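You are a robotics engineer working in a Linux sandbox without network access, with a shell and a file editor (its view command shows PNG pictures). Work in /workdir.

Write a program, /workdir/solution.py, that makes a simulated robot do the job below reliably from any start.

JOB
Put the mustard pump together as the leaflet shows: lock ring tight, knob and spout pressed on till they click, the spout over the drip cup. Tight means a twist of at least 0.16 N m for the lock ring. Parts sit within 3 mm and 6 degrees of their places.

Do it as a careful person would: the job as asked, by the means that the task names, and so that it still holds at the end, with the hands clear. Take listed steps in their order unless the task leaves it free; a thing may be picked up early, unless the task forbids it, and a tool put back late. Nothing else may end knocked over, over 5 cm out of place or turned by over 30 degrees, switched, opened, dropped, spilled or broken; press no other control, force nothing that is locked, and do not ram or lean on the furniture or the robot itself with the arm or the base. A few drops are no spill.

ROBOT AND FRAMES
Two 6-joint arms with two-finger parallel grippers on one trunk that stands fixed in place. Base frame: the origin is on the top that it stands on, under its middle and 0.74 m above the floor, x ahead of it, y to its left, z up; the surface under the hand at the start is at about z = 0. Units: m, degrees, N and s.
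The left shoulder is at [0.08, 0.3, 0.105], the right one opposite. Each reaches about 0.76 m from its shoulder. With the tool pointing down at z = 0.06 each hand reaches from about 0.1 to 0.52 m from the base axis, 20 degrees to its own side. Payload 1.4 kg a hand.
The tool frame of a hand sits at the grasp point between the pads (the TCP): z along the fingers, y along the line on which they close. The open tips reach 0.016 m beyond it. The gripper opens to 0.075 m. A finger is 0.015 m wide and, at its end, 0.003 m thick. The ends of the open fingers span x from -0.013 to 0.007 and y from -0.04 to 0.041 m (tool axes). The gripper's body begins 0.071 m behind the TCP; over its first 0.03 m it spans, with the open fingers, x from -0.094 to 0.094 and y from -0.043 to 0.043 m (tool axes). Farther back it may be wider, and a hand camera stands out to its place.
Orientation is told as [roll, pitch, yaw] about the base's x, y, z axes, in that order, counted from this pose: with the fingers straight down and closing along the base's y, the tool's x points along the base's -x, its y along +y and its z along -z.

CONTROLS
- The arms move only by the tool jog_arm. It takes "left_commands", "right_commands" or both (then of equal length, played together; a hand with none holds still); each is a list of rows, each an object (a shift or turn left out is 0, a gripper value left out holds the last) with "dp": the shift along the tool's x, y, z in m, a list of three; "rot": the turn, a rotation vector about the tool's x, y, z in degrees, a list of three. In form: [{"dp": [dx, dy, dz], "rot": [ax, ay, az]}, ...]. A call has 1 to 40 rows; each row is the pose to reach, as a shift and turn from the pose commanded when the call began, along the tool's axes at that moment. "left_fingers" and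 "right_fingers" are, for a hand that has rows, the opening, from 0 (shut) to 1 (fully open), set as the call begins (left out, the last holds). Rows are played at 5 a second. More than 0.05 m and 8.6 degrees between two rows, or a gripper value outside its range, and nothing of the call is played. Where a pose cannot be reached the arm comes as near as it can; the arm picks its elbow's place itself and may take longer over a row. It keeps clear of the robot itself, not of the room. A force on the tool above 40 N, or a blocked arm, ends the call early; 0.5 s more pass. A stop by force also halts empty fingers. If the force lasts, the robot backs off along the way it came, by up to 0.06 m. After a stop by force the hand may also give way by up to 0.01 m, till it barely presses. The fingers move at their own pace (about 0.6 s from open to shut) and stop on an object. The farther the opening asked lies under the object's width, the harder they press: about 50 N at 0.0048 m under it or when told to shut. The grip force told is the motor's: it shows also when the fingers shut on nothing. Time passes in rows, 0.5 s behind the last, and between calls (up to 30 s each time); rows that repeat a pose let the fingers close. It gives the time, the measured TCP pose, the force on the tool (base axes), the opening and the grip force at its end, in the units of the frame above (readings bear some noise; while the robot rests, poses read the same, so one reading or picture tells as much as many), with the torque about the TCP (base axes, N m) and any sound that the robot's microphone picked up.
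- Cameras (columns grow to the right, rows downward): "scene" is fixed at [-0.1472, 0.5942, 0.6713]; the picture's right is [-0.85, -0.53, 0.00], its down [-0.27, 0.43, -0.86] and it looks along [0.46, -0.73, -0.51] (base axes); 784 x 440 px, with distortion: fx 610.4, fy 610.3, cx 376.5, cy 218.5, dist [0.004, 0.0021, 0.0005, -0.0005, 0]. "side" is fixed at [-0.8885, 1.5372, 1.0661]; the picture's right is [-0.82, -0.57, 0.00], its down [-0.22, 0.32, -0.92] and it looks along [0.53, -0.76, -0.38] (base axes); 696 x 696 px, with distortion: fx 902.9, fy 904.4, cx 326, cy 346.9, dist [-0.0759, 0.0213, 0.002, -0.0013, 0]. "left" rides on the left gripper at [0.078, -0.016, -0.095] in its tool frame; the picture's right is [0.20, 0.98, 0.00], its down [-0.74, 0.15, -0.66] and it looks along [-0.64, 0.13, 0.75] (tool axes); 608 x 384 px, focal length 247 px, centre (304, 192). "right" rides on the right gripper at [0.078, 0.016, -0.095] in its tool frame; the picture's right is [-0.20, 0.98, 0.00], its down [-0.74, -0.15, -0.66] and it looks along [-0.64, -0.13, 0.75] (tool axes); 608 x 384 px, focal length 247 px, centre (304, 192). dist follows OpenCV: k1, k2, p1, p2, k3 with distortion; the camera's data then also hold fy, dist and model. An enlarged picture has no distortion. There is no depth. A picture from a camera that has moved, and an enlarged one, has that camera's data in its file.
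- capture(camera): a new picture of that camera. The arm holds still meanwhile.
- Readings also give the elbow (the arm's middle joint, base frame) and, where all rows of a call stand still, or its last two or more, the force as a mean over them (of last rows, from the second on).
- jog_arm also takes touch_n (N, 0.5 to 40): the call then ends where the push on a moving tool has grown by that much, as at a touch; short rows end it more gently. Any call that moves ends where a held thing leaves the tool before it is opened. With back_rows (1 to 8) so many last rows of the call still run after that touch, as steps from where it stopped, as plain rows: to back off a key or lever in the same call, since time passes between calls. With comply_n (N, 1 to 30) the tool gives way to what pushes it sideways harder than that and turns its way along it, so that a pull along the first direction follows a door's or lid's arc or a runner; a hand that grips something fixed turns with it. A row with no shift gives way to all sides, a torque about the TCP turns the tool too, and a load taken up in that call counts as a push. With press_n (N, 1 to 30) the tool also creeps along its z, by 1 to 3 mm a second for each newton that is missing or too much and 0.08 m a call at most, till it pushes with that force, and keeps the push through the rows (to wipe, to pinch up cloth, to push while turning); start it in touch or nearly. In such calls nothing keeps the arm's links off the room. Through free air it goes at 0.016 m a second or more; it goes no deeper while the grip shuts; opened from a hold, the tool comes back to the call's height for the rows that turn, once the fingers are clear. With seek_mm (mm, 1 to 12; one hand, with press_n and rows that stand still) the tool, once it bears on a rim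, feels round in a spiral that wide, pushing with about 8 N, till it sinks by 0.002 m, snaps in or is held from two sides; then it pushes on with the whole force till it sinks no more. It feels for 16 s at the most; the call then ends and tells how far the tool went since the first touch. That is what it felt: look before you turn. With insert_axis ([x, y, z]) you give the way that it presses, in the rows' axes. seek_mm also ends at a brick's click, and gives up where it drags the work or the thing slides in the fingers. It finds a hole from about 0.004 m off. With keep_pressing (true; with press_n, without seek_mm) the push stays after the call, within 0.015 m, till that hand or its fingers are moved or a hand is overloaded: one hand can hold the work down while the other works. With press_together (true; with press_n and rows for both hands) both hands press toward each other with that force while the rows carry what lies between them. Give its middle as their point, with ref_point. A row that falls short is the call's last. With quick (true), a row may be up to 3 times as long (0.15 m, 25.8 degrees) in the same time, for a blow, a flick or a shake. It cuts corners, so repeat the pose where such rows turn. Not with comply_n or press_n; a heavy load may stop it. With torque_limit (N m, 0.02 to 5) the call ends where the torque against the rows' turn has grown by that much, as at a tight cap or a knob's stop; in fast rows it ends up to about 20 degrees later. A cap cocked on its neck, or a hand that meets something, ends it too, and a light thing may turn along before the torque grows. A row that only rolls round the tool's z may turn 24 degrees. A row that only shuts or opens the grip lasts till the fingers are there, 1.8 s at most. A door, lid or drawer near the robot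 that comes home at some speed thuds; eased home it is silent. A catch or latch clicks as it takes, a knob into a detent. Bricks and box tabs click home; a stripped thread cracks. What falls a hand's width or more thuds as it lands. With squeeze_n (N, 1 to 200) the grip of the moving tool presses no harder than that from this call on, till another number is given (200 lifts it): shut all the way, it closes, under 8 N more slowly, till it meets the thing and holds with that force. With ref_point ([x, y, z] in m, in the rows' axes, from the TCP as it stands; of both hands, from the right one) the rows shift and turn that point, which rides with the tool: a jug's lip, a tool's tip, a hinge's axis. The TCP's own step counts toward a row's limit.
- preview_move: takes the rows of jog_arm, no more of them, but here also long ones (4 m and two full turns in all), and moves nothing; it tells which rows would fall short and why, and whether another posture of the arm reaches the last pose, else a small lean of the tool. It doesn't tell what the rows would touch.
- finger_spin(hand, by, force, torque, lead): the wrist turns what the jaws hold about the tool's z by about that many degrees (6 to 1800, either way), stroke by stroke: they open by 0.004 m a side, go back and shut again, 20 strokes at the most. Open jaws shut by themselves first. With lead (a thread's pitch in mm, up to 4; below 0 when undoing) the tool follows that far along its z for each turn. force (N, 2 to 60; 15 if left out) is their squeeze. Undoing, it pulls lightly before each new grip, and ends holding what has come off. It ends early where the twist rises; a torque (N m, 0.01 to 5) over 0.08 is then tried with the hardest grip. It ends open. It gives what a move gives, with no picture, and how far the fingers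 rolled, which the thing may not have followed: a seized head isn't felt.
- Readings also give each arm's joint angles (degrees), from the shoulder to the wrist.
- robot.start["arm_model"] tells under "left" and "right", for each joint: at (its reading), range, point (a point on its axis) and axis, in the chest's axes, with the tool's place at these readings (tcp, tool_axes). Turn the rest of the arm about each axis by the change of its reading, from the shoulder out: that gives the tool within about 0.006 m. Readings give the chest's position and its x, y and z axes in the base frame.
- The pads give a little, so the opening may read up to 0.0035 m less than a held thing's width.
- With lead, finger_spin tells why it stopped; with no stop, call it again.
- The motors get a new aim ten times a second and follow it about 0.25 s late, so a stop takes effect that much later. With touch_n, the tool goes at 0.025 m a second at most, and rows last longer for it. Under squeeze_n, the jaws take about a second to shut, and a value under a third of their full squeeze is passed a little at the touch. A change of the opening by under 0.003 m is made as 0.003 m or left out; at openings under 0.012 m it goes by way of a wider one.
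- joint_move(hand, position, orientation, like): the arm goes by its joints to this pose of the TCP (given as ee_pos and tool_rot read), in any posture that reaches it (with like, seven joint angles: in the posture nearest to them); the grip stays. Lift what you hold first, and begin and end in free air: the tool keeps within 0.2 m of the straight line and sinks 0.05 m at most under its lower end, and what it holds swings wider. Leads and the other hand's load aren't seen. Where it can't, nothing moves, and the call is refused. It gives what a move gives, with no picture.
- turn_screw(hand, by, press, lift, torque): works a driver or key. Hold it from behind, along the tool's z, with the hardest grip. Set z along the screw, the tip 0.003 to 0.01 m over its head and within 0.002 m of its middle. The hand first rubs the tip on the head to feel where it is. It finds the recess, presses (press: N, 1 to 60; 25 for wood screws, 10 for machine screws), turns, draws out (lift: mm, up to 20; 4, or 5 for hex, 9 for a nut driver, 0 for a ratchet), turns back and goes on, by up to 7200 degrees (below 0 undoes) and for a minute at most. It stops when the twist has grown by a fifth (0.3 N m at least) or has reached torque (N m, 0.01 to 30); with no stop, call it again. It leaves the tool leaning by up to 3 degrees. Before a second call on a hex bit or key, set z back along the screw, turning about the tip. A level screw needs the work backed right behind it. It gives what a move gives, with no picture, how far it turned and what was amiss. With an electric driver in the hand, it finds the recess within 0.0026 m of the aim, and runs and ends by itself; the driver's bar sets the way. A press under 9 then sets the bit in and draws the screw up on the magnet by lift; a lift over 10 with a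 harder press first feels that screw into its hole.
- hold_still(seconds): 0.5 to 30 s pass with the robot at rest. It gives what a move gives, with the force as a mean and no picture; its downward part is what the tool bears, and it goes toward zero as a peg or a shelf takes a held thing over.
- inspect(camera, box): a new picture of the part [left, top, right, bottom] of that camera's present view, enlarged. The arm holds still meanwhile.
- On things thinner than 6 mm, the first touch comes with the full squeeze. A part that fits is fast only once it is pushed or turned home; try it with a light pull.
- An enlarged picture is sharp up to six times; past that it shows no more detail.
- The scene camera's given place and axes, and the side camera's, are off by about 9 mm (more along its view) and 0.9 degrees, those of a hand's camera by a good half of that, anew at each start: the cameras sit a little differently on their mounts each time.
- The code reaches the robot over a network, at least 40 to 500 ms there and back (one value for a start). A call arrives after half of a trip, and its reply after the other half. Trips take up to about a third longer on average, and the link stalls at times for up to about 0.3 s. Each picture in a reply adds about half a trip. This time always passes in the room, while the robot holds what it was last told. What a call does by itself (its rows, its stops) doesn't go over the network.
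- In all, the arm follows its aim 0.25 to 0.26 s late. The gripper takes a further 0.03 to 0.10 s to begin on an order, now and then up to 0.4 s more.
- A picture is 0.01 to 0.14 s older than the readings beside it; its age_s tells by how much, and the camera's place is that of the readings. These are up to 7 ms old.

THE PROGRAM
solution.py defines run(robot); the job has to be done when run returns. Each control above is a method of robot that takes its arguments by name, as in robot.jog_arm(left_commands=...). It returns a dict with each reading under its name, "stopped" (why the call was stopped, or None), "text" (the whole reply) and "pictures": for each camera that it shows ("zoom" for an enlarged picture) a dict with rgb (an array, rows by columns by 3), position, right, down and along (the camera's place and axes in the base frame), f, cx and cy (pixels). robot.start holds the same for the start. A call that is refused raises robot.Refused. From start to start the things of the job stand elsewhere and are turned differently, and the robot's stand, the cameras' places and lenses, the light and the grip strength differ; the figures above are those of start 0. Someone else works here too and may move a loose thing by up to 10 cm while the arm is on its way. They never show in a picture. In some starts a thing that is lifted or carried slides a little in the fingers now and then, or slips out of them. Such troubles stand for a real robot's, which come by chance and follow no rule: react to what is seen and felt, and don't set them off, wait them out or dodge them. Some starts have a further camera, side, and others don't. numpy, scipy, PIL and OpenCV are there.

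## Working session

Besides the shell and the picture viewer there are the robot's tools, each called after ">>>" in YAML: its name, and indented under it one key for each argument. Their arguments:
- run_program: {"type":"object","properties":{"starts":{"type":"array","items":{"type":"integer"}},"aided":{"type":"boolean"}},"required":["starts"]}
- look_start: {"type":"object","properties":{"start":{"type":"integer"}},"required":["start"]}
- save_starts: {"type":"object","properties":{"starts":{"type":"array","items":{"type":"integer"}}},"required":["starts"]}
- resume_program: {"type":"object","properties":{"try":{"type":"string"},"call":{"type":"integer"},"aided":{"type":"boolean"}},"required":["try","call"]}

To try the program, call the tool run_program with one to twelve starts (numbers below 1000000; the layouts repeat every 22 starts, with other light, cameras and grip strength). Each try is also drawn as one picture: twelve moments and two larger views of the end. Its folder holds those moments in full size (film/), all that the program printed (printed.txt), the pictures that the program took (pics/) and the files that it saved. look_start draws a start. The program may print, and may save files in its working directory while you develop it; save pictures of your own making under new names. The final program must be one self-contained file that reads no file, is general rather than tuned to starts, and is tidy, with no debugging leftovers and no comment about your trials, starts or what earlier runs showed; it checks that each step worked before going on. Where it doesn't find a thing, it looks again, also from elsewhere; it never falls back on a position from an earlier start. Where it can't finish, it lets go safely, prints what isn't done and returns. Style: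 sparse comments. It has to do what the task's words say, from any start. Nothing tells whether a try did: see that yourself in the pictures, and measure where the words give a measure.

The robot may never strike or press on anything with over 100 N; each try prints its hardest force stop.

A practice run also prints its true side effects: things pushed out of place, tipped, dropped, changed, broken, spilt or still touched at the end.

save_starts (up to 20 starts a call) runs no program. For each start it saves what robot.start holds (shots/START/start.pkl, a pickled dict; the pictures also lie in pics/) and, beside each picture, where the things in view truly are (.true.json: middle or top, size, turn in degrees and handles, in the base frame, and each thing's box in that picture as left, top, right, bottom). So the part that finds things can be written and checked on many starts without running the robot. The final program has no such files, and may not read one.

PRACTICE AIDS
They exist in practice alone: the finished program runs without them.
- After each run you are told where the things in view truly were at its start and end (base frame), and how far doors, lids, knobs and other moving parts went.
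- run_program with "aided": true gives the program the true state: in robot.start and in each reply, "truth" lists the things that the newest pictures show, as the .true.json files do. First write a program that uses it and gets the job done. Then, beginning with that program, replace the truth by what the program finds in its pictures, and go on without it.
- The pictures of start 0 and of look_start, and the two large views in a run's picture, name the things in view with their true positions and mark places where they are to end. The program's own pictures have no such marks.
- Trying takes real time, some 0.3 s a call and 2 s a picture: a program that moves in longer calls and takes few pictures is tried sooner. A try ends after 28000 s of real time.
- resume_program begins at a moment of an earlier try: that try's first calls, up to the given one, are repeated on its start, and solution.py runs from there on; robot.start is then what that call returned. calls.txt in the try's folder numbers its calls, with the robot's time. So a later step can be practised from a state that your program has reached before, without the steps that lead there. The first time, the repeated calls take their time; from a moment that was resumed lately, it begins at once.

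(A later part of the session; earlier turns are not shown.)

```bash
cd /workdir; cat src/h_room.py src/i_find.py
```

```text
# ---------------------------------------------------------------- the room

def grid(xs, ys, z):
    return np.array([(x, y, z) for x in xs for y in ys], float)


WORKTOP = grid(np.linspace(-0.27, 0.18, 12), np.linspace(-0.42, 0.42, 22), 0.03)
LANDMARKS = np.vstack([grid((-0.15, 0.15), np.linspace(-0.3, 0.3, 7), 0.02), grid((-0.07, 0, 0.07), (-0.06, 0, 0.06), 0.15),
                       grid((-0.15, -0.07, 0.08), (-0.07, 0.07), 0.03)])


def correlation(marks, values):
    """Of each row of marks with the values."""
    share = marks.mean(1)
    return marks @ (values - values.mean()) / len(values) / np.sqrt(share * (1 - share) * values.var() + 1e-5)


def doubt_of(part, T, mm, deg, axes=np.eye(4), pivot=None):
    """A covariance for a part at T, less the turns that leave a round part as it is."""
    cov, A = spread(mm, deg, inv(axes) @ T, part.shape.centre if pivot is None else pivot), np.eye(6)
    for k in () if part in (LID, SPRING, SPOUT) else (3, 4, 5) if part is BALL else (5,):
        A[:, k] = np.r_[np.cross(np.eye(3)[k - 3], part.shape.centre), 0, 0, 0]
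    return A @ cov @ A.T + 1e-10 * np.eye(6)


class Room:
    """The robot, what it knows of its surroundings, and its ways of looking."""

    def __init__(self, robot):
        self.robot, self.belief, self.rng = robot, Belief(), np.random.default_rng(1)
        self.arms, self.mounts, self.lenses, self.greys = [], {}, {}, {}
        self.heard, self.wary, self.leaflet, self.cloths = "", True, (LEAFLET_ANYWHERE, LEAFLET_AT), []
        self.read(robot.start)
        self.arms = [Arm(self, hand) for hand in SIDE]
        for arm in self.arms:
            pic = self.lenses[arm.camera] = Picture(robot.start["pictures"][arm.hand])
            self.mounts[arm.camera] = inv(read_tool(robot.start, arm.hand)) @ pic.T
            self.belief.put(arm.camera, arm.hand, pic.T, spread((3.5, 3.5, 5.5), 0.35))
        pic = self.lenses["scene"] = Picture(robot.start["pictures"]["scene"])
        self.belief.put("scene", None, pic.T, spread((6, 6, 12), 0.6))
        self.belief.put("board", None, shift([0.35, -0.05, 0]), spread((50, 150, 0.3), (0.03, 0.03, 1.5)))
        self.belief.put("well", "board", shift([0.35, -0.05, 0.012]), spread((2, 2, 0.1), (0.03, 0.03, 1)))

    def read(self, reply):
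        for hand in SIDE:
            self.belief.set_joints(hand, inverse(hand, read_tool(reply, hand))[0])
        for arm in self.arms:
            arm.gap = reply[arm.hand + "_finger_gap"]
        self.last, self.heard = reply, self.heard + str(reply.get("heard", ""))
        return reply

    def clicked(self):
        return "snap" in self.heard or "click" in self.heard

    def pose(self, name):
        return self.belief.pose(name)

    def shape(self, name):
        return {"board": BOARD, "well": WELL}.get(name) or name.shape

    def hang(self, part, parent, T, mm, deg, axes=np.eye(4)):
        """Sets where a part is and on what, with the doubt along the given axes."""
        self.belief.put(part, parent, T, doubt_of(part, T, mm, deg, axes))

    def forget(self, part):
        self.belief.frames.pop(part, None)

    def loosen(self, part, mm, deg, axes=np.eye(4)):
        self.belief.renew(part, doubt_of(part, self.pose(part), mm, deg, axes), 1.0)

    def loosen_well(self, mm=2.0, deg=1.5):
        self.belief.renew("well", spread((mm, mm, 0), (0, 0, deg)), 1.0)

    def solids(self, *without):
        """The board, the well and the parts whose places are known."""
        return [(self.shape(name), self.pose(name)) for name in ["board", "well"] + PARTS
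                if name in self.belief and name not in without]

    def things(self, *without):
        """Everything that an arm has to keep clear of."""
        B = self.pose("board")
        round_board = [(s, B @ T) for s, T in [self.leaflet] + self.cloths] + [(s, B) for s in [WALL] + OUTSKIRTS]
        return FIXTURES + round_board + self.solids(*without) + [(UNSEARCHED, np.eye(4))] * self.wary

    def screens(self, *without):
        """What may hide a thing from a camera."""
        return [(BOARD_HOLDERS if s is BOARD else s, T) for s, T in self.solids(*without)] + FIXTURES[1:]

    def picture(self, camera, points=None):
        """A new picture, enlarged round the points if there are any."""
        name, lens = camera.split()[0], self.lenses[camera]
        if points is None:
            data = self.robot.capture(camera=name)["pictures"][name]
        else:
            lens.T = self.pose(camera)
            u = lens.project(points)[0].clip(0, lens.size)
            half = np.minimum(np.maximum(np.ptp(u, axis=0) / lens.size, 1 / 6).max(), 1) * lens.size / 2
            middle = ((u.min(0) + u.max(0)) / 2).clip(half, lens.size - half)
            box = np.r_[middle - half, middle + half].round().astype(int).tolist()
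            data = self.robot.inspect(camera=name, box=box)["pictures"]["zoom"]
        pic = Picture(data)
        pic.camera = camera
        for arm in self.arms:
            if arm.camera == camera:
                self.belief.set_joints(name, inverse(name, pic.told @ inv(self.mounts[camera]))[0])
                pic.blockers = self.blockers(arm, arm.gap)
        pic.T, pic.grey = self.pose(camera), self.greys.get(camera, pic.grey)
        pic.on_board = inv(self.pose("board")) @ pic.T
        pic.blockers += [(s, inv(pic.T) @ T) for arm in self.arms if arm.camera != camera for s, T in arm.solids()]
        return pic

    def blockers(self, arm, gap):
        B = inv(arm.carried(arm.camera))
        return [(FINGERS[side], B @ shift([0, side * gap / 2, 0])) for side in (1, -1)] + [(PALM, B)]

    def observe(self, pic, name, least=0.45, searches=1, without=(), hint=None):
        """Fits a thing in a picture and, if it is really seen there, takes that in. Gives the fit.

        hint is a rough pose of the thing before the camera, from which to search."""
        pic.T = self.pose(pic.camera)
        cov, start = self.belief.doubt(pic.camera, name), None
        if hint is not None:
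            start = pic.T @ hint, np.linalg.inv(np.linalg.inv(cov) + np.linalg.inv(spread(10, 2, pivot=inv(hint)[:3, 3] / 2)))
        attempt = lambda cov, searches: fit_pose(self.shape(name), self.pose(name), [pic], cov, self.screens(name, *without),
                                                 start, searches, (0.3 + 0.5 * (name == "board")) * MM)
        fit = attempt(cov, searches)
        if fit.score < 0.55 and fit.count > 60 and hint is None:
            wider = attempt(9 * cov, 2)
            if wider.score > max(fit.score + 0.15, 0.6) and wider.count > 0.8 * fit.count:
                self.belief.widen(pic.camera, name, 2.5)
                fit = wider
        fit.good = fit.score > least and fit.count > 20
        if fit.good:
            self.belief.absorb(pic.camera, name, inv(pic.T) @ fit.T, 0.25 * ramp(fit.score, 0.25, 0.65) ** 2 * fit.info)
            pic.T = self.pose(pic.camera)
        return fit

    def sight_fingers(self, arm):
        """Finds how the camera sits on the hand, from the open fingers."""
        pic = self.picture(arm.camera, apply(arm.tool(), np.array([[0, 0.06, -0.03], [0, -0.06, -0.03], [0, 0, 0.04]])))
        pic.blockers = []
        fit = fit_pose(OPEN_FINGERS, arm.tool(), [pic], self.belief.doubt(arm.camera, arm.hand))
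        if fit.score > 0.6:
            self.belief.absorb(arm.camera, arm.hand, inv(pic.T) @ fit.T, fit.info)
        return fit.score > 0.6

    def spot_board(self, pic):
        """The board's rough pose before a camera: where it and the jar cover the picture's blue and yellow."""
        u = self.rng.uniform(0, 1, (2500, 2)) * pic.size
        u = u[pic.sees(pic.ground(u, 0.05))]
        F, rays = pic.colour(pic.rgb_at(u, 1)), pic.rays(u).astype(np.float32)
        blue, yellow = ramp(F[:, 2] - F[:, 1], 0, 0.55), likeness(F, "yellow")
        T0, root = inv(pic.T) @ self.pose("board"), np.linalg.cholesky(self.belief.doubt(pic.camera, "board"))
        best, tried, scores = np.zeros(6), np.zeros((0, 6)), np.zeros(0)
        scatter = 1.3 * np.eye(6)
        for count in (900, 400, 300, 300, 200, 200):
            z = best + self.rng.normal(size=(count, 6)) @ scatter.T
            B = inv(T0 @ twist(z @ root.T)).astype(np.float32)
            eye, d = B[:, :3, 3:], B[:, :3, :3] @ rays.T + 1e-9
            lo, hi = ((np.float32(corner)[:, None] * MM - eye) / d for corner in ((-65, -55, 24), (65, 55, 142)))
            jar = np.minimum(lo, hi).max(1) < np.maximum(lo, hi).min(1)
            X = np.abs(eye[:, :2] + d[:, :2] * (0.012 - eye[:, 2:]) / np.minimum(d[:, 2:], -1e-3))
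            board = (X[:, 0] < 0.15) & (X[:, 1] < 0.3) & ~jar
            score = correlation(board, blue) + 0.5 * correlation(jar, yellow) - 0.003 * (z * z).sum(1)
            tried, scores = np.vstack([tried, z]), np.r_[scores, score]
            top = tried[np.argsort(-scores)[:20]]
            best, scatter = top[:5].mean(0), 1.2 * np.linalg.cholesky(np.cov(top.T) + 1e-6 * np.eye(6))
        return T0 @ twist(root @ best)

    def balance(self, pic, board):
        """Sets a picture's grey from the board's colour."""
        X = apply(board, grid(np.linspace(-0.14, 0.14, 15), np.linspace(-0.29, 0.29, 30), 0.012))
        X = X[pic.sees(X, [(WELL, board @ shift([0, 0, 0.012]))])]
        if len(X) > 40:
            pic.grey = pic.grey + np.median(pic.colour(pic.rgb_at(pic.project(X)[0])), axis=0) - BOARD_COLOUR

    def register(self, pic):
        """Sets a picture right by the well and the board. Tells whether either was seen."""
        pic.T = self.pose(pic.camera)
        unsure = np.trace(self.belief.doubt("board", pic.camera)[3:, 3:]) > (1.2 * DEG) ** 2 or not self.greys
        board = self.spot_board(pic) if unsure else inv(pic.T) @ self.pose("board")
        self.balance(pic, pic.T @ board)
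        seen = False
        for name in ("well", "board", "well"):
            hint = board @ inv(self.pose("board")) @ self.pose(name) if unsure and not seen else None
            seen |= self.observe(pic, name, 0.5 if unsure else 0.42, 2, hint=hint).good
        if seen:
            self.balance(pic, self.pose("board"))
            self.greys[pic.camera] = pic.grey
        pic.on_board = inv(self.pose("board")) @ pic.T
        return seen

    def placed(self, pics):
        """Brings earlier pictures up to date with the board's place."""
        for pic in pics:
            pic.T = self.pose("board") @ pic.on_board
        return pics

    def fit_leaflet(self, pics):
        B = self.pose("board")
        fit = fit_pose(CARD, B @ LEAFLET_AT, self.placed(pics), spread((7, 30, 0.7), (0.05, 0.1, 1.5), LEAFLET_AT),
                       self.screens("board"), searches=3, slack=2 * MM)
        if fit.score > 0.6:
            self.leaflet = LEAFLET, inv(B) @ fit.T

    def high_views(self, arm, cells, count=250):
        """Random postures well above the table: joint angles, and how well each shows each cell."""
        q = self.rng.uniform(np.array([-70, -40, 45, 35, 45, -112]) * DEG, np.array([80, 45, 125, 84, 135, 112]) * DEG,
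                             (40 * count, 6))
        C = arm.tool(q) @ arm.carried(arm.camera)
        Y = apply(inv(C), cells[:: len(cells) // 20 + 1])
        ahead = ((np.abs(Y[..., 0]) < Y[..., 2]) & (np.abs(Y[..., 1] / Y[..., 2] + 0.35) < 0.4)).mean(1)
        low = moved(arm.tool(q), hand_balls(arm.hand, OPENING, False))
        height = (low[..., 2] - low[..., 3]).min(1)
        keep = np.flatnonzero((ahead > 0.3) & (height > 0.19) & (height < 0.32))[:2 * count]
        keep = keep[arm.room_left(q[keep], self.things() + [arm.other.cloud()], OPENING) > 0.035][:count]
        lens, worth = self.lenses[arm.camera], []
        lens.blockers = self.blockers(arm, OPENING)
        for lens.T in C[keep]:
            ray = lens.T[:3, 3] - cells
            worth.append(lens.sees(cells, self.solids("board")) * (unit(ray)[:, 2] * 0.35 / length(ray).clip(0.3)) ** 2)
        return q[keep], C[keep, :3, 3], np.array(worth)

    def survey(self, arm, cells, count, pics):
        """Takes pictures from above that add the most to what the pictures so far show of the cells."""
        q, eyes, worth = self.high_views(arm, cells)
        if not len(q):
            return
        rays = unit(eyes[:, None] - cells)
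        for _ in range(count):
            known = np.zeros(worth.shape)
            for pic in pics:
                alike = ramp((rays * unit(pic.T[:3, 3] - cells)).sum(-1), 0.5, 1)
                known += pic.sees(cells, self.solids("board")) * (0.3 + alike)
            gain = (worth * np.exp(-known)).sum(1)
            k = (gain * (1 - 0.05 * np.abs(q - arm.q).max(1))).argmax()
            worth[np.abs(q - q[k]).max(1) < 20 * DEG] = 0
            try:
                arm.travel(q[k], OPENING)
            except NoWay:
                continue
            pic = self.picture(arm.camera)
            if self.register(pic):
                pics.append(pic)
            else:
                self.belief.renew(arm.hand, np.diag(JOINT_OFFSETS ** 2) / 4, 1.0)

    def post(self, arm, points, avoid=(), beside=(), without=(), height=(10, 60), distance=(0.2, 0.33)):
        """Brings an arm to where its camera sees the points well, and across the views from beside."""
        middle, n, rng = points.mean(0), 10000, self.rng
        far = rng.uniform(*distance, n) * np.repeat([1, 1.5], n // 2)
        rays = (turn(EZ, rng.uniform(-np.pi, np.pi, n)) @ turn(EY, np.pi / 2 + rng.uniform(*height, n) * DEG)
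                @ turn(EZ, rng.uniform(-np.pi, np.pi, n)))
        C = shift(middle) @ rays @ shift(-np.outer(far, EZ)) @ turn(EX, -15 * DEG)
        q, margin = arm.solve(C @ inv(arm.carried(arm.camera)))
        q = np.vstack([arm.q, q[margin > 5 * DEG][:800]])
        q = q[arm.room_left(q, self.things() + [arm.other.cloud(), *avoid], OPENING) > 0.028][:150]
        lens, screens, worth = self.lenses[arm.camera], self.screens(*without) + arm.other.solids() + list(avoid), []
        lens.blockers = self.blockers(arm, OPENING)
        for lens.T in arm.tool(q) @ arm.carried(arm.camera):
            ray = lens.T[:3, 3] - middle
            across = [length(np.cross(unit(ray[:2]).tolist() + [0], unit((eye - middle) * [1, 1, 0]))) for eye in beside]
            worth.append(lens.sees(points, screens).mean() * (0.5 + 0.5 * min(across, default=1)) - 0.5 * length(ray))
        for k in np.argsort(0.06 * np.abs(q - arm.q).max(1) - worth - 0.06 * (q == arm.q).all(1))[:3]:
            try:
                return arm.travel(q[k], OPENING)
            except NoWay:
                pass

    def around(self, name, T=None, margin=0.012):
        """The corners of a box round a thing."""
        shape = self.shape(name)
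        lo, hi = shape.lo - margin, shape.hi + margin
        corners = np.vstack([grid((lo[0], hi[0]), (lo[1], hi[1]), z) for z in (lo[2], hi[2])])
        return apply(self.pose(name) if T is None else T, corners)

    def calibrate(self):
        """Raises the arms, finds the board and takes the first pictures of it."""
< truncated lines 281-320 >
...how much it looks like each stuff and, last, whether it counts."""
    w, h = pic.size
    u = np.stack(np.meshgrid(np.arange(1.5, w, 4), np.arange(1.5, h, 4)), -1)
    X = pic.ground(u.reshape(-1, 2), 0.013)
    shown, pale = (cv2.resize(m.reshape(u.shape[:2]).astype(np.float32), None, fx=4, fy=4)[:h, :w]
                   for m in (pic.sees(X, screens), X[:, 0] > behind))
    F = pic.colour(cv2.GaussianBlur(pic.levels[0], (0, 0), 0.8))
    L, a, b = np.moveaxis(F, -1, 0)
    table = ramp(-a - b, 0.09, 0.145) * ramp(L, -1.0, -0.7)
    grey, dark = (1 - table) * ramp(b - a, 0.38, 0.26) * ramp(a - b, 0.3, 0.15), ramp(L, -0.55, -0.85)
    usual = pic.colour(cv2.medianBlur(pic.data["rgb"], 31).astype(np.float32))
    odd = np.min([length((F - c) * [1, 2.5, 2.5]) for c in (usual, BOARD_COLOUR, TABLE_COLOUR)], axis=0)
    mirror = ramp(odd, 0.1, 0.25) * ramp(a - b, 0.3, 0.15)
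    paper = pale * (1 - dark)
    maps = [grey * ramp(L, -0.9, -0.6) * (1 - paper), np.maximum(grey, ramp(L, -0.95, -1.3) * (a < 0.2)) * dark,
            np.maximum(grey, 0.9 * mirror) * (1 - 0.6 * paper), likeness(F, "red"), likeness(F, "yellow"), 1 + 0 * L]
    weight = cv2.erode(shown, np.ones((3, 3))) * (1 - 0.6 * paper * grey)
    return (np.stack(maps, -1) * weight[..., None]).astype(np.float32)


class Volume:
    """For each small cube of a region, the share of the pictures that show each stuff there."""

    def __init__(self, pics, lo, hi, screens, behind):
        self.lo, self.size = lo, ((hi - lo) / CELL).astype(int)
        nx, ny, nz = self.size
        sums = np.zeros((nz, ny, nx, len(LOOKS) + 1), np.float32)
        for pic in pics:
            maps = looks(pic, screens, behind)
            P = np.array([[pic.f, 0, pic.c[0]], [0, pic.f, pic.c[1]], [0, 0, 1]]) @ (inv(pic.T) @ pose(CELL * np.eye(3), lo))[:3]
            depth = (P[2, 0] * np.arange(nx) + P[2, 1] * np.arange(ny)[:, None]).astype(np.float32)
            for k in range(nz):
                H = np.c_[P[:, :2], P[:, 2] * k + P[:, 3]]
                layer = cv2.warpPerspective(maps, H, (nx, ny), flags=cv2.INTER_LINEAR | cv2.WARP_INVERSE_MAP)
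                sums[k] += layer * (depth > 0.06 - H[2, 2])[..., None]
        self.views = sums[..., -1].T
        self.share = np.ascontiguousarray((sums[..., :-1] / (sums[..., -1:] + 0.25)).T)

    def at(self, X, stuff):
        i = np.rint((X - self.lo) / CELL).astype(np.int32)
        inside = ((i >= 0) & (i < self.size)).all(-1)
        return self.share[stuff, i[..., 0] * inside, i[..., 1] * inside, i[..., 2] * inside] * inside

    def match(self, part, tilt, Ts):
        """How well a part at each pose fills its stuff and leaves free air round it."""
        X, stuff, expected = template(part, tilt)
        share, count = self.at(apply(Ts, X), stuff), len(X) - len(expected)
        return share[:, :count].mean(1) * (1 - ramp(share[:, count:], expected + 0.15, 0.9).mean(1)) ** 1.5

    def clear(self, shape, T):
        """Takes out what a known thing accounts for."""
        i = np.argwhere(self.share.max(0) > 0.2)
        X = apply(inv(T), self.lo + CELL * i)
        near = ((X > shape.lo - 0.005) & (X < shape.hi + 0.005)).all(1)
        i = i[near][shape.distance(X[near], False) < (2 if shape is BOARD else 5) * MM].T
        self.share[:, i[0], i[1], i[2]] = 0

    def leads(self, part):
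        """The spots where most of a part's stuff is seen that nothing accounts for."""
        seen = ramp(self.share[template(part, 0)[1][0], :, :, 1:9], 0.7, 0.95) * (self.views[:, :, 1:9] > 1.5)
        mass = gaussian_filter(seen.mean(2), 6, mode="constant")
        i = np.argwhere((mass == maximum_filter(mass, 31)) & (mass > 0.01))
        return np.c_[self.lo[:2] + CELL * i, np.full(len(i), 0.02)][np.argsort(-mass[i[:, 0], i[:, 1]])]

    def cloths(self):
        """Balls that fill what is red or yellow and stands on the table."""
        coloured = (self.share[3:].max(0) > 0.7) & (self.views > 1.5)
        X = self.lo + CELL * (np.argwhere(np.logical_and.accumulate(coloured[::5, ::5, 2::4], axis=2)) * [5, 5, 4] + [0, 0, 2])
        return np.c_[X, np.full(len(X), 0.006)]


def rest(part, tilt):
    """A part lying at a tilt, centred over the origin with its lowest point at zero."""
    T = turn(EX, tilt * DEG) @ shift(-part.shape.centre)
    return raised(T, -moved(T, part.balls)[:, 2].min())


@cache
def template(part, tilt, count=80):
    """Points just inside a part and then just outside it, the stuff nearest to each, and the share
    of the views from above in which those outside are seen against the part."""
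    shape, T = part.shape, rest(part, tilt)
    X = np.random.default_rng(0).uniform(shape.lo - 0.011, shape.hi + 0.011, (8000, 3))
    X = X[(np.abs(shape.distance(X, False) - 8 * MM) < 3 * MM) & (apply(T, X)[:, 2] > 0)]
    views = (turn(EZ, np.arange(10) * 2.4) @ turn(EY, np.linspace(15, 55, 10) * DEG))[:, :3, 2] @ T[:3, :3]
    expected = np.mean([shape.hides(X - 0.2 * v, 9 * v, MM) for v in views], axis=0)
    X, expected = X[expected < 0.35][:count], expected[expected < 0.35][:count]
    stuffs, d = zip(*shape.distances(X, False))
    stuff, d = np.array([LOOKS.index(s) for s in stuffs])[np.argmin(d, 0)], np.min(d, 0)
    outward = unit(np.transpose([shape.distance(X + 1e-5 * e, False) - d for e in np.eye(3)]) * 1e5)
    return np.vstack([X - outward * (d[:, None] + 3 * MM), X]), np.r_[stuff, stuff], expected


def apart(part, A, B):
    """How far a part is moved between poses, not counting turns that leave it as it is."""
    X = part.shape.centre + np.diag(part.shape.hi - part.shape.centre) * [not part.round, not part.round, part is not BALL]
    return length(apply(A, np.vstack([X, 2 * part.shape.centre - X])) - apply(B, np.vstack([X, 2 * part.shape.centre - X]))).max(-1)


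def doubt_at_rest(part, tilt, T, mm, deg):
    flat = tilt in (0, 65, 87, 90, 95, -95, 180)
    return doubt_of(part, T, (mm, mm, mm * (0.3 if flat else 1)), (0.1 * deg, 0.1 * deg, deg) if flat else deg)


class Finder:
    def __init__(self, room):
        self.room = room

    def guesses(self, volume, part, floors):
        """The tilts and poses at which a part matches the volume best."""
        step, found = 1 + (part is LID), []
        xy = grid(*(volume.lo[k] + CELL * np.arange(0, volume.size[k], step) for k in (0, 1)), 0)
        for floor in floors:
            k = int((floor - volume.lo[2]) / CELL)
            low = volume.share[template(part, 0)[1].min(), :, :, k + 1:k + 6].max(2)
            near = xy[maximum_filter(low, 7 + 16 * (part in (PLUNGER, SPOUT, KNOB, BARREL)))[::step, ::step].ravel() > 0.5]
            for tilt in TILTS_AT_REST[part]:
                X, stuff, expected = template(part, tilt)
                for yaw in [0] if part.round and tilt % 180 == 0 else np.arange(0, 360, 12):
                    T, places = raised(turn(EZ, yaw * DEG) @ rest(part, tilt), floor), near
                    for k in (slice(0, 4), slice(4, 16)):
                        places = places[volume.at(places[:, None] + apply(T, X[k]), stuff[k]).mean(1) > 0.35]
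                    score = volume.match(part, tilt, shift(places) @ T) - 0.04 * (tilt != 0)
                    found += [(score[k], tilt, shift(places[k]) @ T) for k in np.argsort(-score)[:15]]
        kept = []
        for score, tilt, T in sorted(found, key=lambda f: -f[0])[:2500]:
            same = np.array([K for t, K in kept if t == tilt]).reshape(-1, 4, 4)
            close = length((same - T) @ np.r_[part.shape.centre, 1]) < 0.04
            if len(same) < 8 and close.sum() < 1 + 2 * (part is PLUNGER and tilt > 0) and (apart(part, same, T) > 0.02).all():
                kept.append((tilt, T))
        return kept + [(tilt, about(apply(T, part.shape.centre[None])[0], turn(EZ, np.pi)) @ T) for tilt, T in kept
                       if part is LID or part is BARREL and tilt % 180]

    def rate(self, volume, part, tilt, Ts):
        """The match, less what speaks against a pose: floating, sinking in, standing over the board's edge, or an odd tilt."""
        supports = [(TABLE, np.eye(4))] + self.room.solids(part)
        gap = clearance(supports, moved(Ts, part.balls), 0.02)
        odd = 0.05 * (tilt != 0 and part is not SPOUT) + 0.1 * (lean(Ts) > 135 * DEG) * (part is not KNOB)
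        centre = (inv(self.room.pose("board")) @ Ts)[:, :3] @ np.r_[part.shape.centre, 1]
        overhang = (np.abs(centre[:, :2]) - [0.145, 0.295]).max(1) * (tilt % 180 == 0) * (centre[:, 2] > part.shape.centre[2] + 0.006)
        return volume.match(part, tilt, Ts) - 0.3 * ramp(np.abs(gap), 2 * MM, 0.015) - 0.2 * ramp(overhang, 0, 0.005) - odd

    def refine(self, volume, part, tilt, T):
        for size in (1, 1, 0.6, 0.3):
            root = np.linalg.cholesky(doubt_at_rest(part, tilt, T, 2.5 * size, 6 * size))
            Ts = T @ twist(np.vstack([np.zeros(6), self.room.rng.normal(size=(100, 6)) @ root.T]))
            best = Ts[np.argsort(-self.rate(volume, part, tilt, Ts))[:6]]
            T = best[0] @ twist(untwist(inv(best[0]) @ best).mean(0))
        return self.rate(volume, part, tilt, T[None])[0], tilt, T

    def confirm(self, part, tilt, T, pics):
        """Fits a part's outline in the pictures that show it best."""
        screens, X = self.room.screens(part), apply(T, part.balls[::-3, :3])
        worth = [pic.sees(X, screens).mean() ** 2 * (pic.f / length(pic.T[:3, 3] - X[0])) ** 0.5 for pic in pics]
        best = [pics[k] for k in np.argsort(worth)[::-1][:5] if worth[k] > 0]
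        return fit_pose(part.shape, T, best, doubt_at_rest(part, tilt, T, 2.5, 5), screens, slack=1.2 * MM)

    def candidates(self, volume, part, pics):
        """Rated fits of a part, the best first."""
        if part in HOLDERS:
            T = self.room.pose("board") @ shift(HOLDERS[part] * MM)
            fit = max((self.confirm(part, 0, T @ spin, pics) for spin in SPINS[::9]), key=Fit.merit)
            if fit.merit() > 0.4 and volume.at(apply(fit.T, template(part, 0)[0][:80]), template(part, 0)[1][0]).mean() > 0.4:
                return [(1 + fit.merit(), 0, fit)]
        guesses = sorted((self.refine(volume, part, *guess) for guess in self.guesses(volume, part, (0, 0.012))), key=lambda g: -g[0])
        fits = [(tilt, self.confirm(part, tilt, T, pics)) for score, tilt, T in guesses[:12] if score > guesses[0][0] - 0.25]
        return sorted(((self.rate(volume, part, tilt, fit.T[None])[0] + fit.merit(), tilt, fit) for tilt, fit in fits), key=lambda c: -c[0])

    def volume(self, pics, lo, hi):
        room, (leaflet, at) = self.room, self.room.leaflet
        B = room.pose("board")
        volume = Volume(room.placed(pics), lo, hi, room.screens("board"), (B @ at)[0, 3])
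        for shape, T in room.solids() + [(leaflet, B @ at @ shift([0.004, 0, 0]))]:
            volume.clear(shape, T)
        return volume

    def accept(self, part, tilt, fit):
        self.room.belief.put(part, "board", fit.T, doubt_at_rest(part, tilt, fit.T, 2, 3))

    def look_closer(self, part, spot):
        """Looks for a part round a spot, in enlarged pictures from three sides. Tells whether it is there."""
        room, pics, size = self.room, [], max(part.shape.radius, 0.05)
        arm = room.arms[int(spot[1] < 0)]
        points = spot + np.vstack([grid((-size, size), (-size, size), z) for z in (-0.02, max(spot[2], 0.04))])
        for _ in range(3):
            room.post(arm, points, beside=[pic.T[:3, 3] for pic in pics], without=[part], height=(35, 80))
            if room.register(room.picture(arm.camera)):
                pics.append(room.picture(arm.camera, points))
        reach = np.array([size + 0.045, size + 0.045, 0])
        found = self.candidates(self.volume(pics, spot * [1, 1, 0] - reach, spot * [1, 1, 0] + reach + 0.15 * EZ), part, pics)
        if len(pics) > 1 and found and found[0][0] > 0.95:
            self.accept(part, *found[0][1:])
        return part in room.belief

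    def find(self, parts, pics):
        """Finds parts in the pictures, and looks closer where they leave a doubt."""
        room, doubts = self.room, {}
        volume = self.volume(pics, *(REGION + room.pose("board")[:3, 3] * [1, 1, 0]))
        for part in sorted(parts, key=list(TILTS_AT_REST).index):
            (score, tilt, fit), *others = self.candidates(volume, part, pics) or [(0, 0, None)]
            if score > 0.95:
                self.accept(part, tilt, fit)
                volume.clear(part.shape, fit.T)
            if score < 1.15 or len(parts) == 1 or any(s > score - 0.06 and apart(part, f.T, fit.T) > 6 * MM for s, t, f in others):
                doubts[part] = [apply(fit.T, part.shape.centre[None])[0]] if score > 0.85 else []
        balls = moved(inv(room.pose("board")), volume.cloths())
        if KNOB in room.belief and not room.cloths and (np.abs(balls[:, 1]) > 0.36).any():
            room.cloths = [(Cloud(balls[np.abs(balls[:, 1]) > 0.36]), np.eye(4))]
        for part, spots in doubts.items():
            room.forget(part)
            any(self.look_closer(part, spot) for spot in spots + list(volume.leads(part)[:3]))

    def search(self, parts, pics=()):
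        """Finds parts: in the pictures given or round their last place, and then everywhere from new sides."""
        room, pics = self.room, list(pics)
        near = [room.pose(part)[:3, 3] * [1, 1, 0] + NEIGHBOURHOOD for part in parts if part in room.belief]
        room.wary = True
        for part in parts:
            room.forget(part)
        for cells in ([None] if pics else near) + [apply(room.pose("board"), WORKTOP)] * 2:
            if cells is not None:
                pics = room.look_round(cells, pics, room.arms)
            self.find([part for part in parts if part not in room.belief], pics)
            if all(part in room.belief for part in parts):
                room.wary = False
                return
        raise Lost("not found: " + ", ".join(part.name for part in parts if part not in room.belief))

    def find_well(self):
        """Finds the well, with what is on it, after it was moved."""
        room = self.room
        pics = room.look_round(room.pose("well")[:3, 3] + NEIGHBOURHOOD, [], [arm for arm in room.arms if not arm.held])
        offsets = room.rng.uniform(-1, 1, (6000, 6)) * [0.11, 0.11, 0, 0, 0, 0.5]
        jar = np.vstack([grid(np.linspace(-0.06, 0.06, 4), np.linspace(-0.05, 0.05, 4), z) for z in (0.03, 0.07, 0.12)])
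        Ts = room.pose("well") @ twist(offsets)
        yellow = sum(likeness(pic.colour(pic.rgb_at(pic.project(apply(Ts, jar))[0], 1)), "yellow").mean(1) for pic in room.placed(pics))
        fit = max((fit_pose(WELL, T, pics, spread((8, 8, 0.3), (0.1, 0.1, 8)), FIXTURES[1:], slack=MM)
                   for T in Ts[np.argsort(-yellow)[:12]]), key=Fit.merit)
        if fit.merit() < 0.4:
            raise Lost("not found: well")
        room.belief.put("well", "board", fit.T, spread((2, 2, 0.1), (0.03, 0.03, 1.5)))
```

```bash
cd /workdir; tail -n 32 src/h_room.py; head -n 22 src/i_find.py; cat src/b_parts.py src/d_hand.py
```

```text
        shape = self.shape(name)
        lo, hi = shape.lo - margin, shape.hi + margin
        corners = np.vstack([grid((lo[0], hi[0]), (lo[1], hi[1]), z) for z in (lo[2], hi[2])])
        return apply(self.pose(name) if T is None else T, corners)

    def calibrate(self):
        """Raises the arms, finds the board and takes the first pictures of it."""
        for arm in self.arms:
            up = arm.solve(raised(arm.tool(), 0.07))[0].clip(LIMITS[0], LIMITS[1] - 3 * DEG)
            arm.follow(arm.rows([up, np.r_[up[0], RAISED[1:]], np.r_[REST[0], RAISED[1:]], REST]), fingers=OPENING)
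        scene = self.overview()
        pics = [scene] if self.register(scene) else []
        for arm in self.arms:
            self.sight_fingers(arm)
            self.survey(arm, apply(self.pose("board"), LANDMARKS), 1, pics)
            self.survey(arm, apply(self.pose("board"), WORKTOP), 4, pics)
            self.sight_fingers(arm)
            arm.park()
        self.fit_leaflet(pics)
        return pics

    def look_round(self, cells, pics, arms):
        """Adds pictures of the cells from the arms that are near them."""
        for arm in arms:
            if (SIDE[arm.hand] * cells[:, 1]).max() > -0.1:
                self.survey(arm, cells, 3, self.placed(pics))
            arm.park()
        scene = self.overview()
        return pics + [scene] if self.register(scene) else pics

    def overview(self):
        return self.picture("scene", apply(self.pose("scene"), np.array([[-1, -1, 0.1], [1, 1, 0.1]])))


# ---------------------------------------------------------------- finding the parts

CELL = 3 * MM
REGION = np.array([[-0.33, -0.49, 0], [0.23, 0.43, 0.15]])
LOOKS = ["white", "black", "steel", "red", "yellow"]
TILTS_AT_REST = {BALL: (0,), SPRING: (0, 90), LID: (0, 6), KNOB: (0, 15, 65, 180), RING: (0, 18, 90, 180),
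                 BARREL: (0, 87, 180), CUP: (0, 15, 90, 180), PLUNGER: (0, 45, 95), SPOUT: (0, -95, 95, -112, 112, -80, 80)}
NEIGHBOURHOOD = grid(np.linspace(-0.12, 0.12, 9), np.linspace(-0.12, 0.12, 9), 0.03)
HOLDERS = {BALL: BALL_STAND + 23 * EZ, SPRING: SPRING_HOLDER + 12 * EZ}


def looks(pic, screens, behind):
    """For each pixel, how much it looks like each stuff and, last, whether it counts."""
    w, h = pic.size
    u = np.stack(np.meshgrid(np.arange(1.5, w, 4), np.arange(1.5, h, 4)), -1)
    X = pic.ground(u.reshape(-1, 2), 0.013)
    shown, pale = (cv2.resize(m.reshape(u.shape[:2]).astype(np.float32), None, fx=4, fy=4)[:h, :w]
                   for m in (pic.sees(X, screens), X[:, 0] > behind))
    F = pic.colour(cv2.GaussianBlur(pic.levels[0], (0, 0), 0.8))
    L, a, b = np.moveaxis(F, -1, 0)


# ---------------------------------------------------------------- the things

STUFFS = ["white", "black", "red", "yellow", "blue", "steel", "other"]
NECK, SOCKET = np.array([18, 0, 0]), np.array([-42, 0, 0])
PITCH, THREAD = 7.63 * MM, 3 * MM
BALL_STAND, SPRING_HOLDER, SPOUT_HOLDER = (-85, -115, 0), (15, 125, 0), (45, -170, 0)


def with_holders(s):
    for at, r, bore, top in (((-85, 125, 0), 19.8, 15.4, 37), (SPRING_HOLDER, 15.5, 11.3, 34), (BALL_STAND, 8, 0, 23.8),
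                             (SPOUT_HOLDER, 11, 6.7, 27.7), ((95, -120, 0), 15.7, 11.5, 22)):
        s.tube("blue", r, 12, top, bore, at, creases="tT")
    return s.done()


def make_well():
    s = Shape().box("yellow", (-65, -55, 12), (65, 55, 130), bevel=3.5, upright=9, step=4)
    for x, y in ((1, 0), (0, 1), (-1, 0), (0, -1)):
        lip = [62.5 * x, 52.5 * y, 127.5] + np.outer(np.linspace(-1, 1, 22), [52 * y, 42 * x, 0])
        s.wire("yellow", lip, 2.5, unit(np.array([-x, -y, 1.0])), 45 * DEG)
    s.box("black", (-145, -65, 0), (75, 65, 12), bevel=5.6, step=5)
    return s.tube("black", 26.7, 12, 18, 22, (-105, 0, 0), creases="tT").done()


def make_lid():
    s = Shape().box("steel", (-67, -57, 8), (67, 57, 12), bevel=0.3, step=4)
    s.box("steel", (-59, -49, 0), (59, 49, 8), edges=False)
    s.tube("steel", 22, 12, 34, 17, NECK, creases="t")
    return s.tube("steel", 11.7, 12, 31, 8.8, SOCKET, creases="t").done()


def make_spring():
    a = np.linspace(-1.4, 11.7, 290)
    z = np.interp(a, [-1.4, -0.4, 0, 10.7, 11.7], [1, 2, 4.7, 86.6, 88.7])
    s = Shape(opaque=False).wire("steel", np.c_[9.6 * np.cos(2 * np.pi * a), 9.6 * np.sin(2 * np.pi * a), z], 0.9)
    return s.tube("steel", 10.5, 0, 90, ends="", sides=False).done()


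def make_knob():
    s = Shape().tube("red", 11, 0, 13, 6.3, ends="b", creases="bB").tube("red", 21, 16, 26, ends="")
    for r, z0, z1 in ((13, 13, 16), (16.6, 26, 28.5), (12.4, 26, 31)):
        s.tube("red", r, z0, z1, ends="", sides=False)
    s.ridge("red", 20.9, 16.1, -73, 0, True).ridge("red", 20.9, 25.9, 0, 59, True)
    return s.ridge("red", 16.8, 28.4, 54, 64).ridge("red", 12.6, 30.9, 59, 90).done()


def make_spout():
    s = Shape().tube("steel", 6.4, 0, 15, bevel=(1.5, 0.1), ends="b").tube("steel", 11, 15, 20, creases="tb")
    bends = np.array([(0, 0, 20), (0, 0, 56), (-3.5, 0, 66), (-14, 0, 70.3), (-50, 0, 70.3), (-59.5, 0, 66.5),
                      (-63, 0, 57), (-63, 0, 43.5)])
    for a, b in zip(bends, bends[1:]):
        s.tube("steel", 6.4, 0, length(b - a), at=a, axis=b - a, ends="t" * bool(b[2] < 50), creases="t")
    return s.done()


def slab(lo, hi):
    return Shape().box("other", lo, hi, edges=False).done()


BOARD = with_holders(Shape().box("blue", (-150, -300, 0), (150, 300, 12), bevel=5.4, upright=5, step=2))
BOARD_HOLDERS, WELL = with_holders(Shape()), make_well()
CARD = Shape().box("white", (0, -210, 0), (3, 210, 300), step=6).done()
LEAFLET, LEAFLET_ANYWHERE = slab((-1, -213, -3), (150, 213, 303)), slab((-15, -270, -3), (150, 270, 320))
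LEAFLET_AT = shift([0.186, 0, 0.003]) @ turn(EY, 30 * DEG)
WALL = slab((385, -1500, 0), (900, 1500, 1500))
TABLE = slab((-500, -1500, -100), (1200, 1500, 0))
UNSEARCHED = slab((70, -1000, 0), (700, 1000, 145))
OUTSKIRTS = [slab((-200, -1000, 0), (400, -490, 115)), slab((-200, 430, 0), (400, 1000, 55))]


class Hold:
    """A round stretch of a part that may be gripped. pads are the points of the finger that may bear on it.

    play is how much wider the fingers open, and final whether the part may be set in by this hold."""

    def __init__(self, centre, width, price=0.0, axis=EZ, pads=((-2, 6), (-1, 11)), play=16, final=True):
        self.frame = shift(np.array(centre) * MM) @ swing(EZ, unit(np.array(axis, float)))
        self.width, self.price, self.final = width * MM, price, final
        self.pads = np.insert(pads, 1, 0, axis=1) * MM
        self.open, self.loose = np.minimum([width + play, width + min(play, 11)], 75) * MM


class Part:
    """A loose part, modelled as it sits in the pump, with z up from its lower end.

    seat is its place in the well's frame, where base takes it; entry is how far above that the two first meet.
    drops are the heights above the seat at which it may be let go, and rests the tilts at which it may be put down."""

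    def __init__(self, name, shape, base, seat, entry, holds, drops=(0,), rests=(0,), squeeze=200, weight=0.2,
                 round=True):
        self.name, self.shape, self.base, self.seat = name, shape, base, shift(np.array(seat) * MM)
        self.entry, self.holds, self.drops, self.rests = entry * MM, holds, np.array(drops) * MM, rests
        self.squeeze, self.weight, self.round = squeeze, weight, round
        self.balls = np.pad(shape.skin(70), ((0, 0), (0, 1)))


TIPS = ((-2, 6), (-1, 11), (-1, 13.5))
CUP = Part("drip cup", Shape().tube("white", 21, 1.2, 31.8, 17.2, creases="tT").done(), "well", (-105, 0, 12), 6,
           [Hold((0, 0, 24), 42), Hold((0, 0, 8), 42, 1)], squeeze=20)
LID = Part("lid", make_lid(), "well", (0, 0, 122), 8, [Hold(NECK + [0, 0, 27], 44)], weight=3.0, round=False)
BARREL = Part("barrel", Shape().tube("white", 15, 0, 5, bevel=(1.5, 0.1), ends="b").tube("white", 15, 5, 120, 13.7, ends="")
              .tube("white", 21, 120, 128, 13.7, creases="t").done(), LID, NECK + [0, 0, 36], 120,
              [Hold((0, 0, 124), 42), Hold((0, 0, 100), 30, 0.5), Hold((0, 0, 45), 30, 1)],
              drops=(4, 8, 12, 32, 38, 46), rests=(0, 87))
BALL = Part("ball", Shape().ball("black", 7, (0, 0, 7)).done(), BARREL, NECK + [0, 0, 42], 122,
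            [Hold((0, 0, 7), 14, pads=[(-1, 13)])], drops=(124, 127), squeeze=20)
SPRING = Part("spring", make_spring(), BARREL, NECK + [0, 0, 47], 117, [Hold((0, 0, 62), 21), Hold((0, 0, 28), 21, 1)],
              drops=(55, 63, 71, 79, 105), rests=(90,), squeeze=20)
PLUNGER = Part("plunger", Shape().tube("black", 11.1, 0, 24, bevel=(1.8, 0.1), creases="t")
               .tube("steel", 6, 24, 80, bevel=(0.1, 1.6), ends="t").done(), BARREL, NECK + [0, 0, 137], 27,
               [Hold((0, 0, 58), 12, pads=TIPS), Hold((0, 0, 12), 22.2, final=False)], drops=(4,), rests=(0, 95), weight=0.6)
RING = Part("lock ring", Shape().tube("black", 28, 0, 18, 22.4, creases="bB", ends="b")
            .tube("black", 28, 18, 23, 6.4, creases="tT", ends="t").done(), PLUNGER, NECK + [0, 0, 146], 71,
            [Hold((0, 0, 15), 56), Hold((0, 0, 6), 56, 1, final=False)], drops=(9,))
KNOB = Part("knob", make_knob(), PLUNGER, NECK + [0, 0, 205], 12,
            [Hold((0, 0, 21), 42), Hold((0, 0, 6), 22, 0.5, final=False)], rests=(0, 65))
SPOUT = Part("spout", make_spout(), LID, SOCKET + [0, 0, 139], 14,
             [Hold((0, 0, 44), 12.8, pads=TIPS), Hold((0, 0, 33), 12.8, 0.6, pads=TIPS[1:], play=11),
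              Hold((-24, 0, 70.3), 12.8, 0.6, EX, TIPS[1:], 12, False), Hold((-42, 0, 70.3), 12.8, 0.3, EX, TIPS[1:], 12, False),
              Hold((-63, 0, 50), 12.8, 0.8, EZ, TIPS[1:], 12, False), Hold((0, 0, 7), 12.8, 0.8, EZ, TIPS[1:], 12, False)],
             rests=(95, -95), round=False)
PARTS = [CUP, LID, BARREL, BALL, SPRING, PLUNGER, RING, KNOB, SPOUT]
SNAPS, HIDDEN = (KNOB, SPOUT), (BALL, SPRING)


def finger_thickness(z):
    return np.interp(z, [-70, -48, -13, 16], [24, 21, 6.4, 2.5])


def finger_back(z):
    return np.interp(z, [-70, -62, -52, -30, 13, 16], [-95, -95, -65, -44, -10, -7])


def make_finger(side):
    s = Shape()
    for lo, hi in ((-13, 16), (-48, -13), (-70, -48)):
        s.block("other", [(x, side * y, z) for z in (lo, hi) for x in (6.5, finger_back(z))
                          for y in (0, finger_thickness(z))])
    return s.done()


def make_open_fingers():
    """The lines of the open fingers that a hand's camera sees against the room."""
    s = Shape()
    corners = np.array([(4.7, 0, 15.8), (6.2, 1.85, 14), (6.6, 6.4, -13), (7, 20.7, -48), (-7, -0.5, 14.2), (-43.7, 1, -30)])
    for side in (1, -1):
        V = (corners + [0, 37.5, 0]) * [1, side, 1]
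        for a, b, outward, n in ((1, 2, side * EY, 14), (2, 3, side * EY, 16), (4, 5, -EX, 20), (0, 1, EZ, 3),
                                 (0, 4, unit(EZ - side * EY), 5)):
            s.wire("black", np.linspace(V[a], V[b], n + 1), outward=outward, half_arc=np.pi / 2)
    return s.done()


def finger_points():
    """Points on one finger: x, y from its pad, z, and the room that each should keep."""
    out = []
    for z in (16, 12, 7, 1, -6, -14, -23, -33, -44, -55, -66):
        for x in np.linspace(6, finger_back(z), int((6 - finger_back(z)) / (6 + (16 - z) * 0.16)) + 2):
            out += [(x, y, z, 0.3 + (16 - z) * 0.05) for y in (0, finger_thickness(z))]
    return np.array(out) * MM


FINGERS = {side: make_finger(side) for side in (1, -1)}
OPEN_FINGERS, FINGER_POINTS = make_open_fingers(), finger_points()
PALM = slab((-95, -46, -92), (7, 46, -66))
BODY_BALLS = np.array(
    [(x, y, -79, 18) for x in (-84, -58, -32, -6) for y in (-33, -11, 11, 33)]
    + [(-82, 0, -102, 22)] + [(-44, 0, z, 38) for z in (-110, -140, -170)]
    + [(x, 0, -119 + 0.1 * x, 14) for x in (0, 20, 40, 60)] + [(85, 0, -105, 24)], float) * MM
ROUGH_FINGER = np.array([(0, 1, 9, 10), (-7, 3, -6, 15), (-4, 7, -28, 15), (-27, 5, -26, 15), (-8, 10, -52, 20),
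                         (-36, 10, -50, 20), (-62, 10, -62, 18)], float) * MM
BASE = Shape().box("other", (-50, -100, 0), (50, 100, 15), edges=False).tube("other", 55, 0, 140, ends="").done()
MAST = Shape().tube("other", 52, 0, 70, ends="").tube("other", 35, 0, 700, axis=(-0.3, 0, 1), ends="").done()
FIXTURES = [(TABLE, np.eye(4)), (MAST, np.eye(4)), (BASE, shift([0.06, 0.3, 0])), (BASE, shift([0.06, -0.3, 0]))]
GUARDS = [(Shape().tube("other", 78, 0, 160, ends="").done(), shift([0.06, y, 0])) for y in (0.3, -0.3)]


def finger_balls(gap, fine=True):
    one = (FINGER_POINTS if fine else ROUGH_FINGER) + [0, gap / 2, 0, 0]
    return np.vstack([one, one * [1, -1, 1, 1]])


def hand_balls(hand, gap, fine=True):
    body = BODY_BALLS.copy()
    body[-5:, 1] = -SIDE[hand] * np.linspace(0.004, 0.017, 5)
    return np.vstack([finger_balls(gap, fine), body])


def arm_balls(hand, q):
    shoulder, elbow, pitch, yaw, tool = links(hand, q)
    return np.concatenate([
        moved(shoulder, np.array([[0, 0, 0.14, 0.05], [0, 0, 0.2, 0.055], [0, 0, 0.26, 0.06]])),
        moved(elbow, np.array([[x, 0, 0.06, r] for x, r in ((0.03, 0.06), (0.09, 0.05), (0.15, 0.045), (0.2, 0.045))])),
        moved(pitch, np.array([[0, 0, 0, 0.052], [0.05, 0, -0.074, 0.045], [0.075, 0, -0.074, 0.045]]))], -2)
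```

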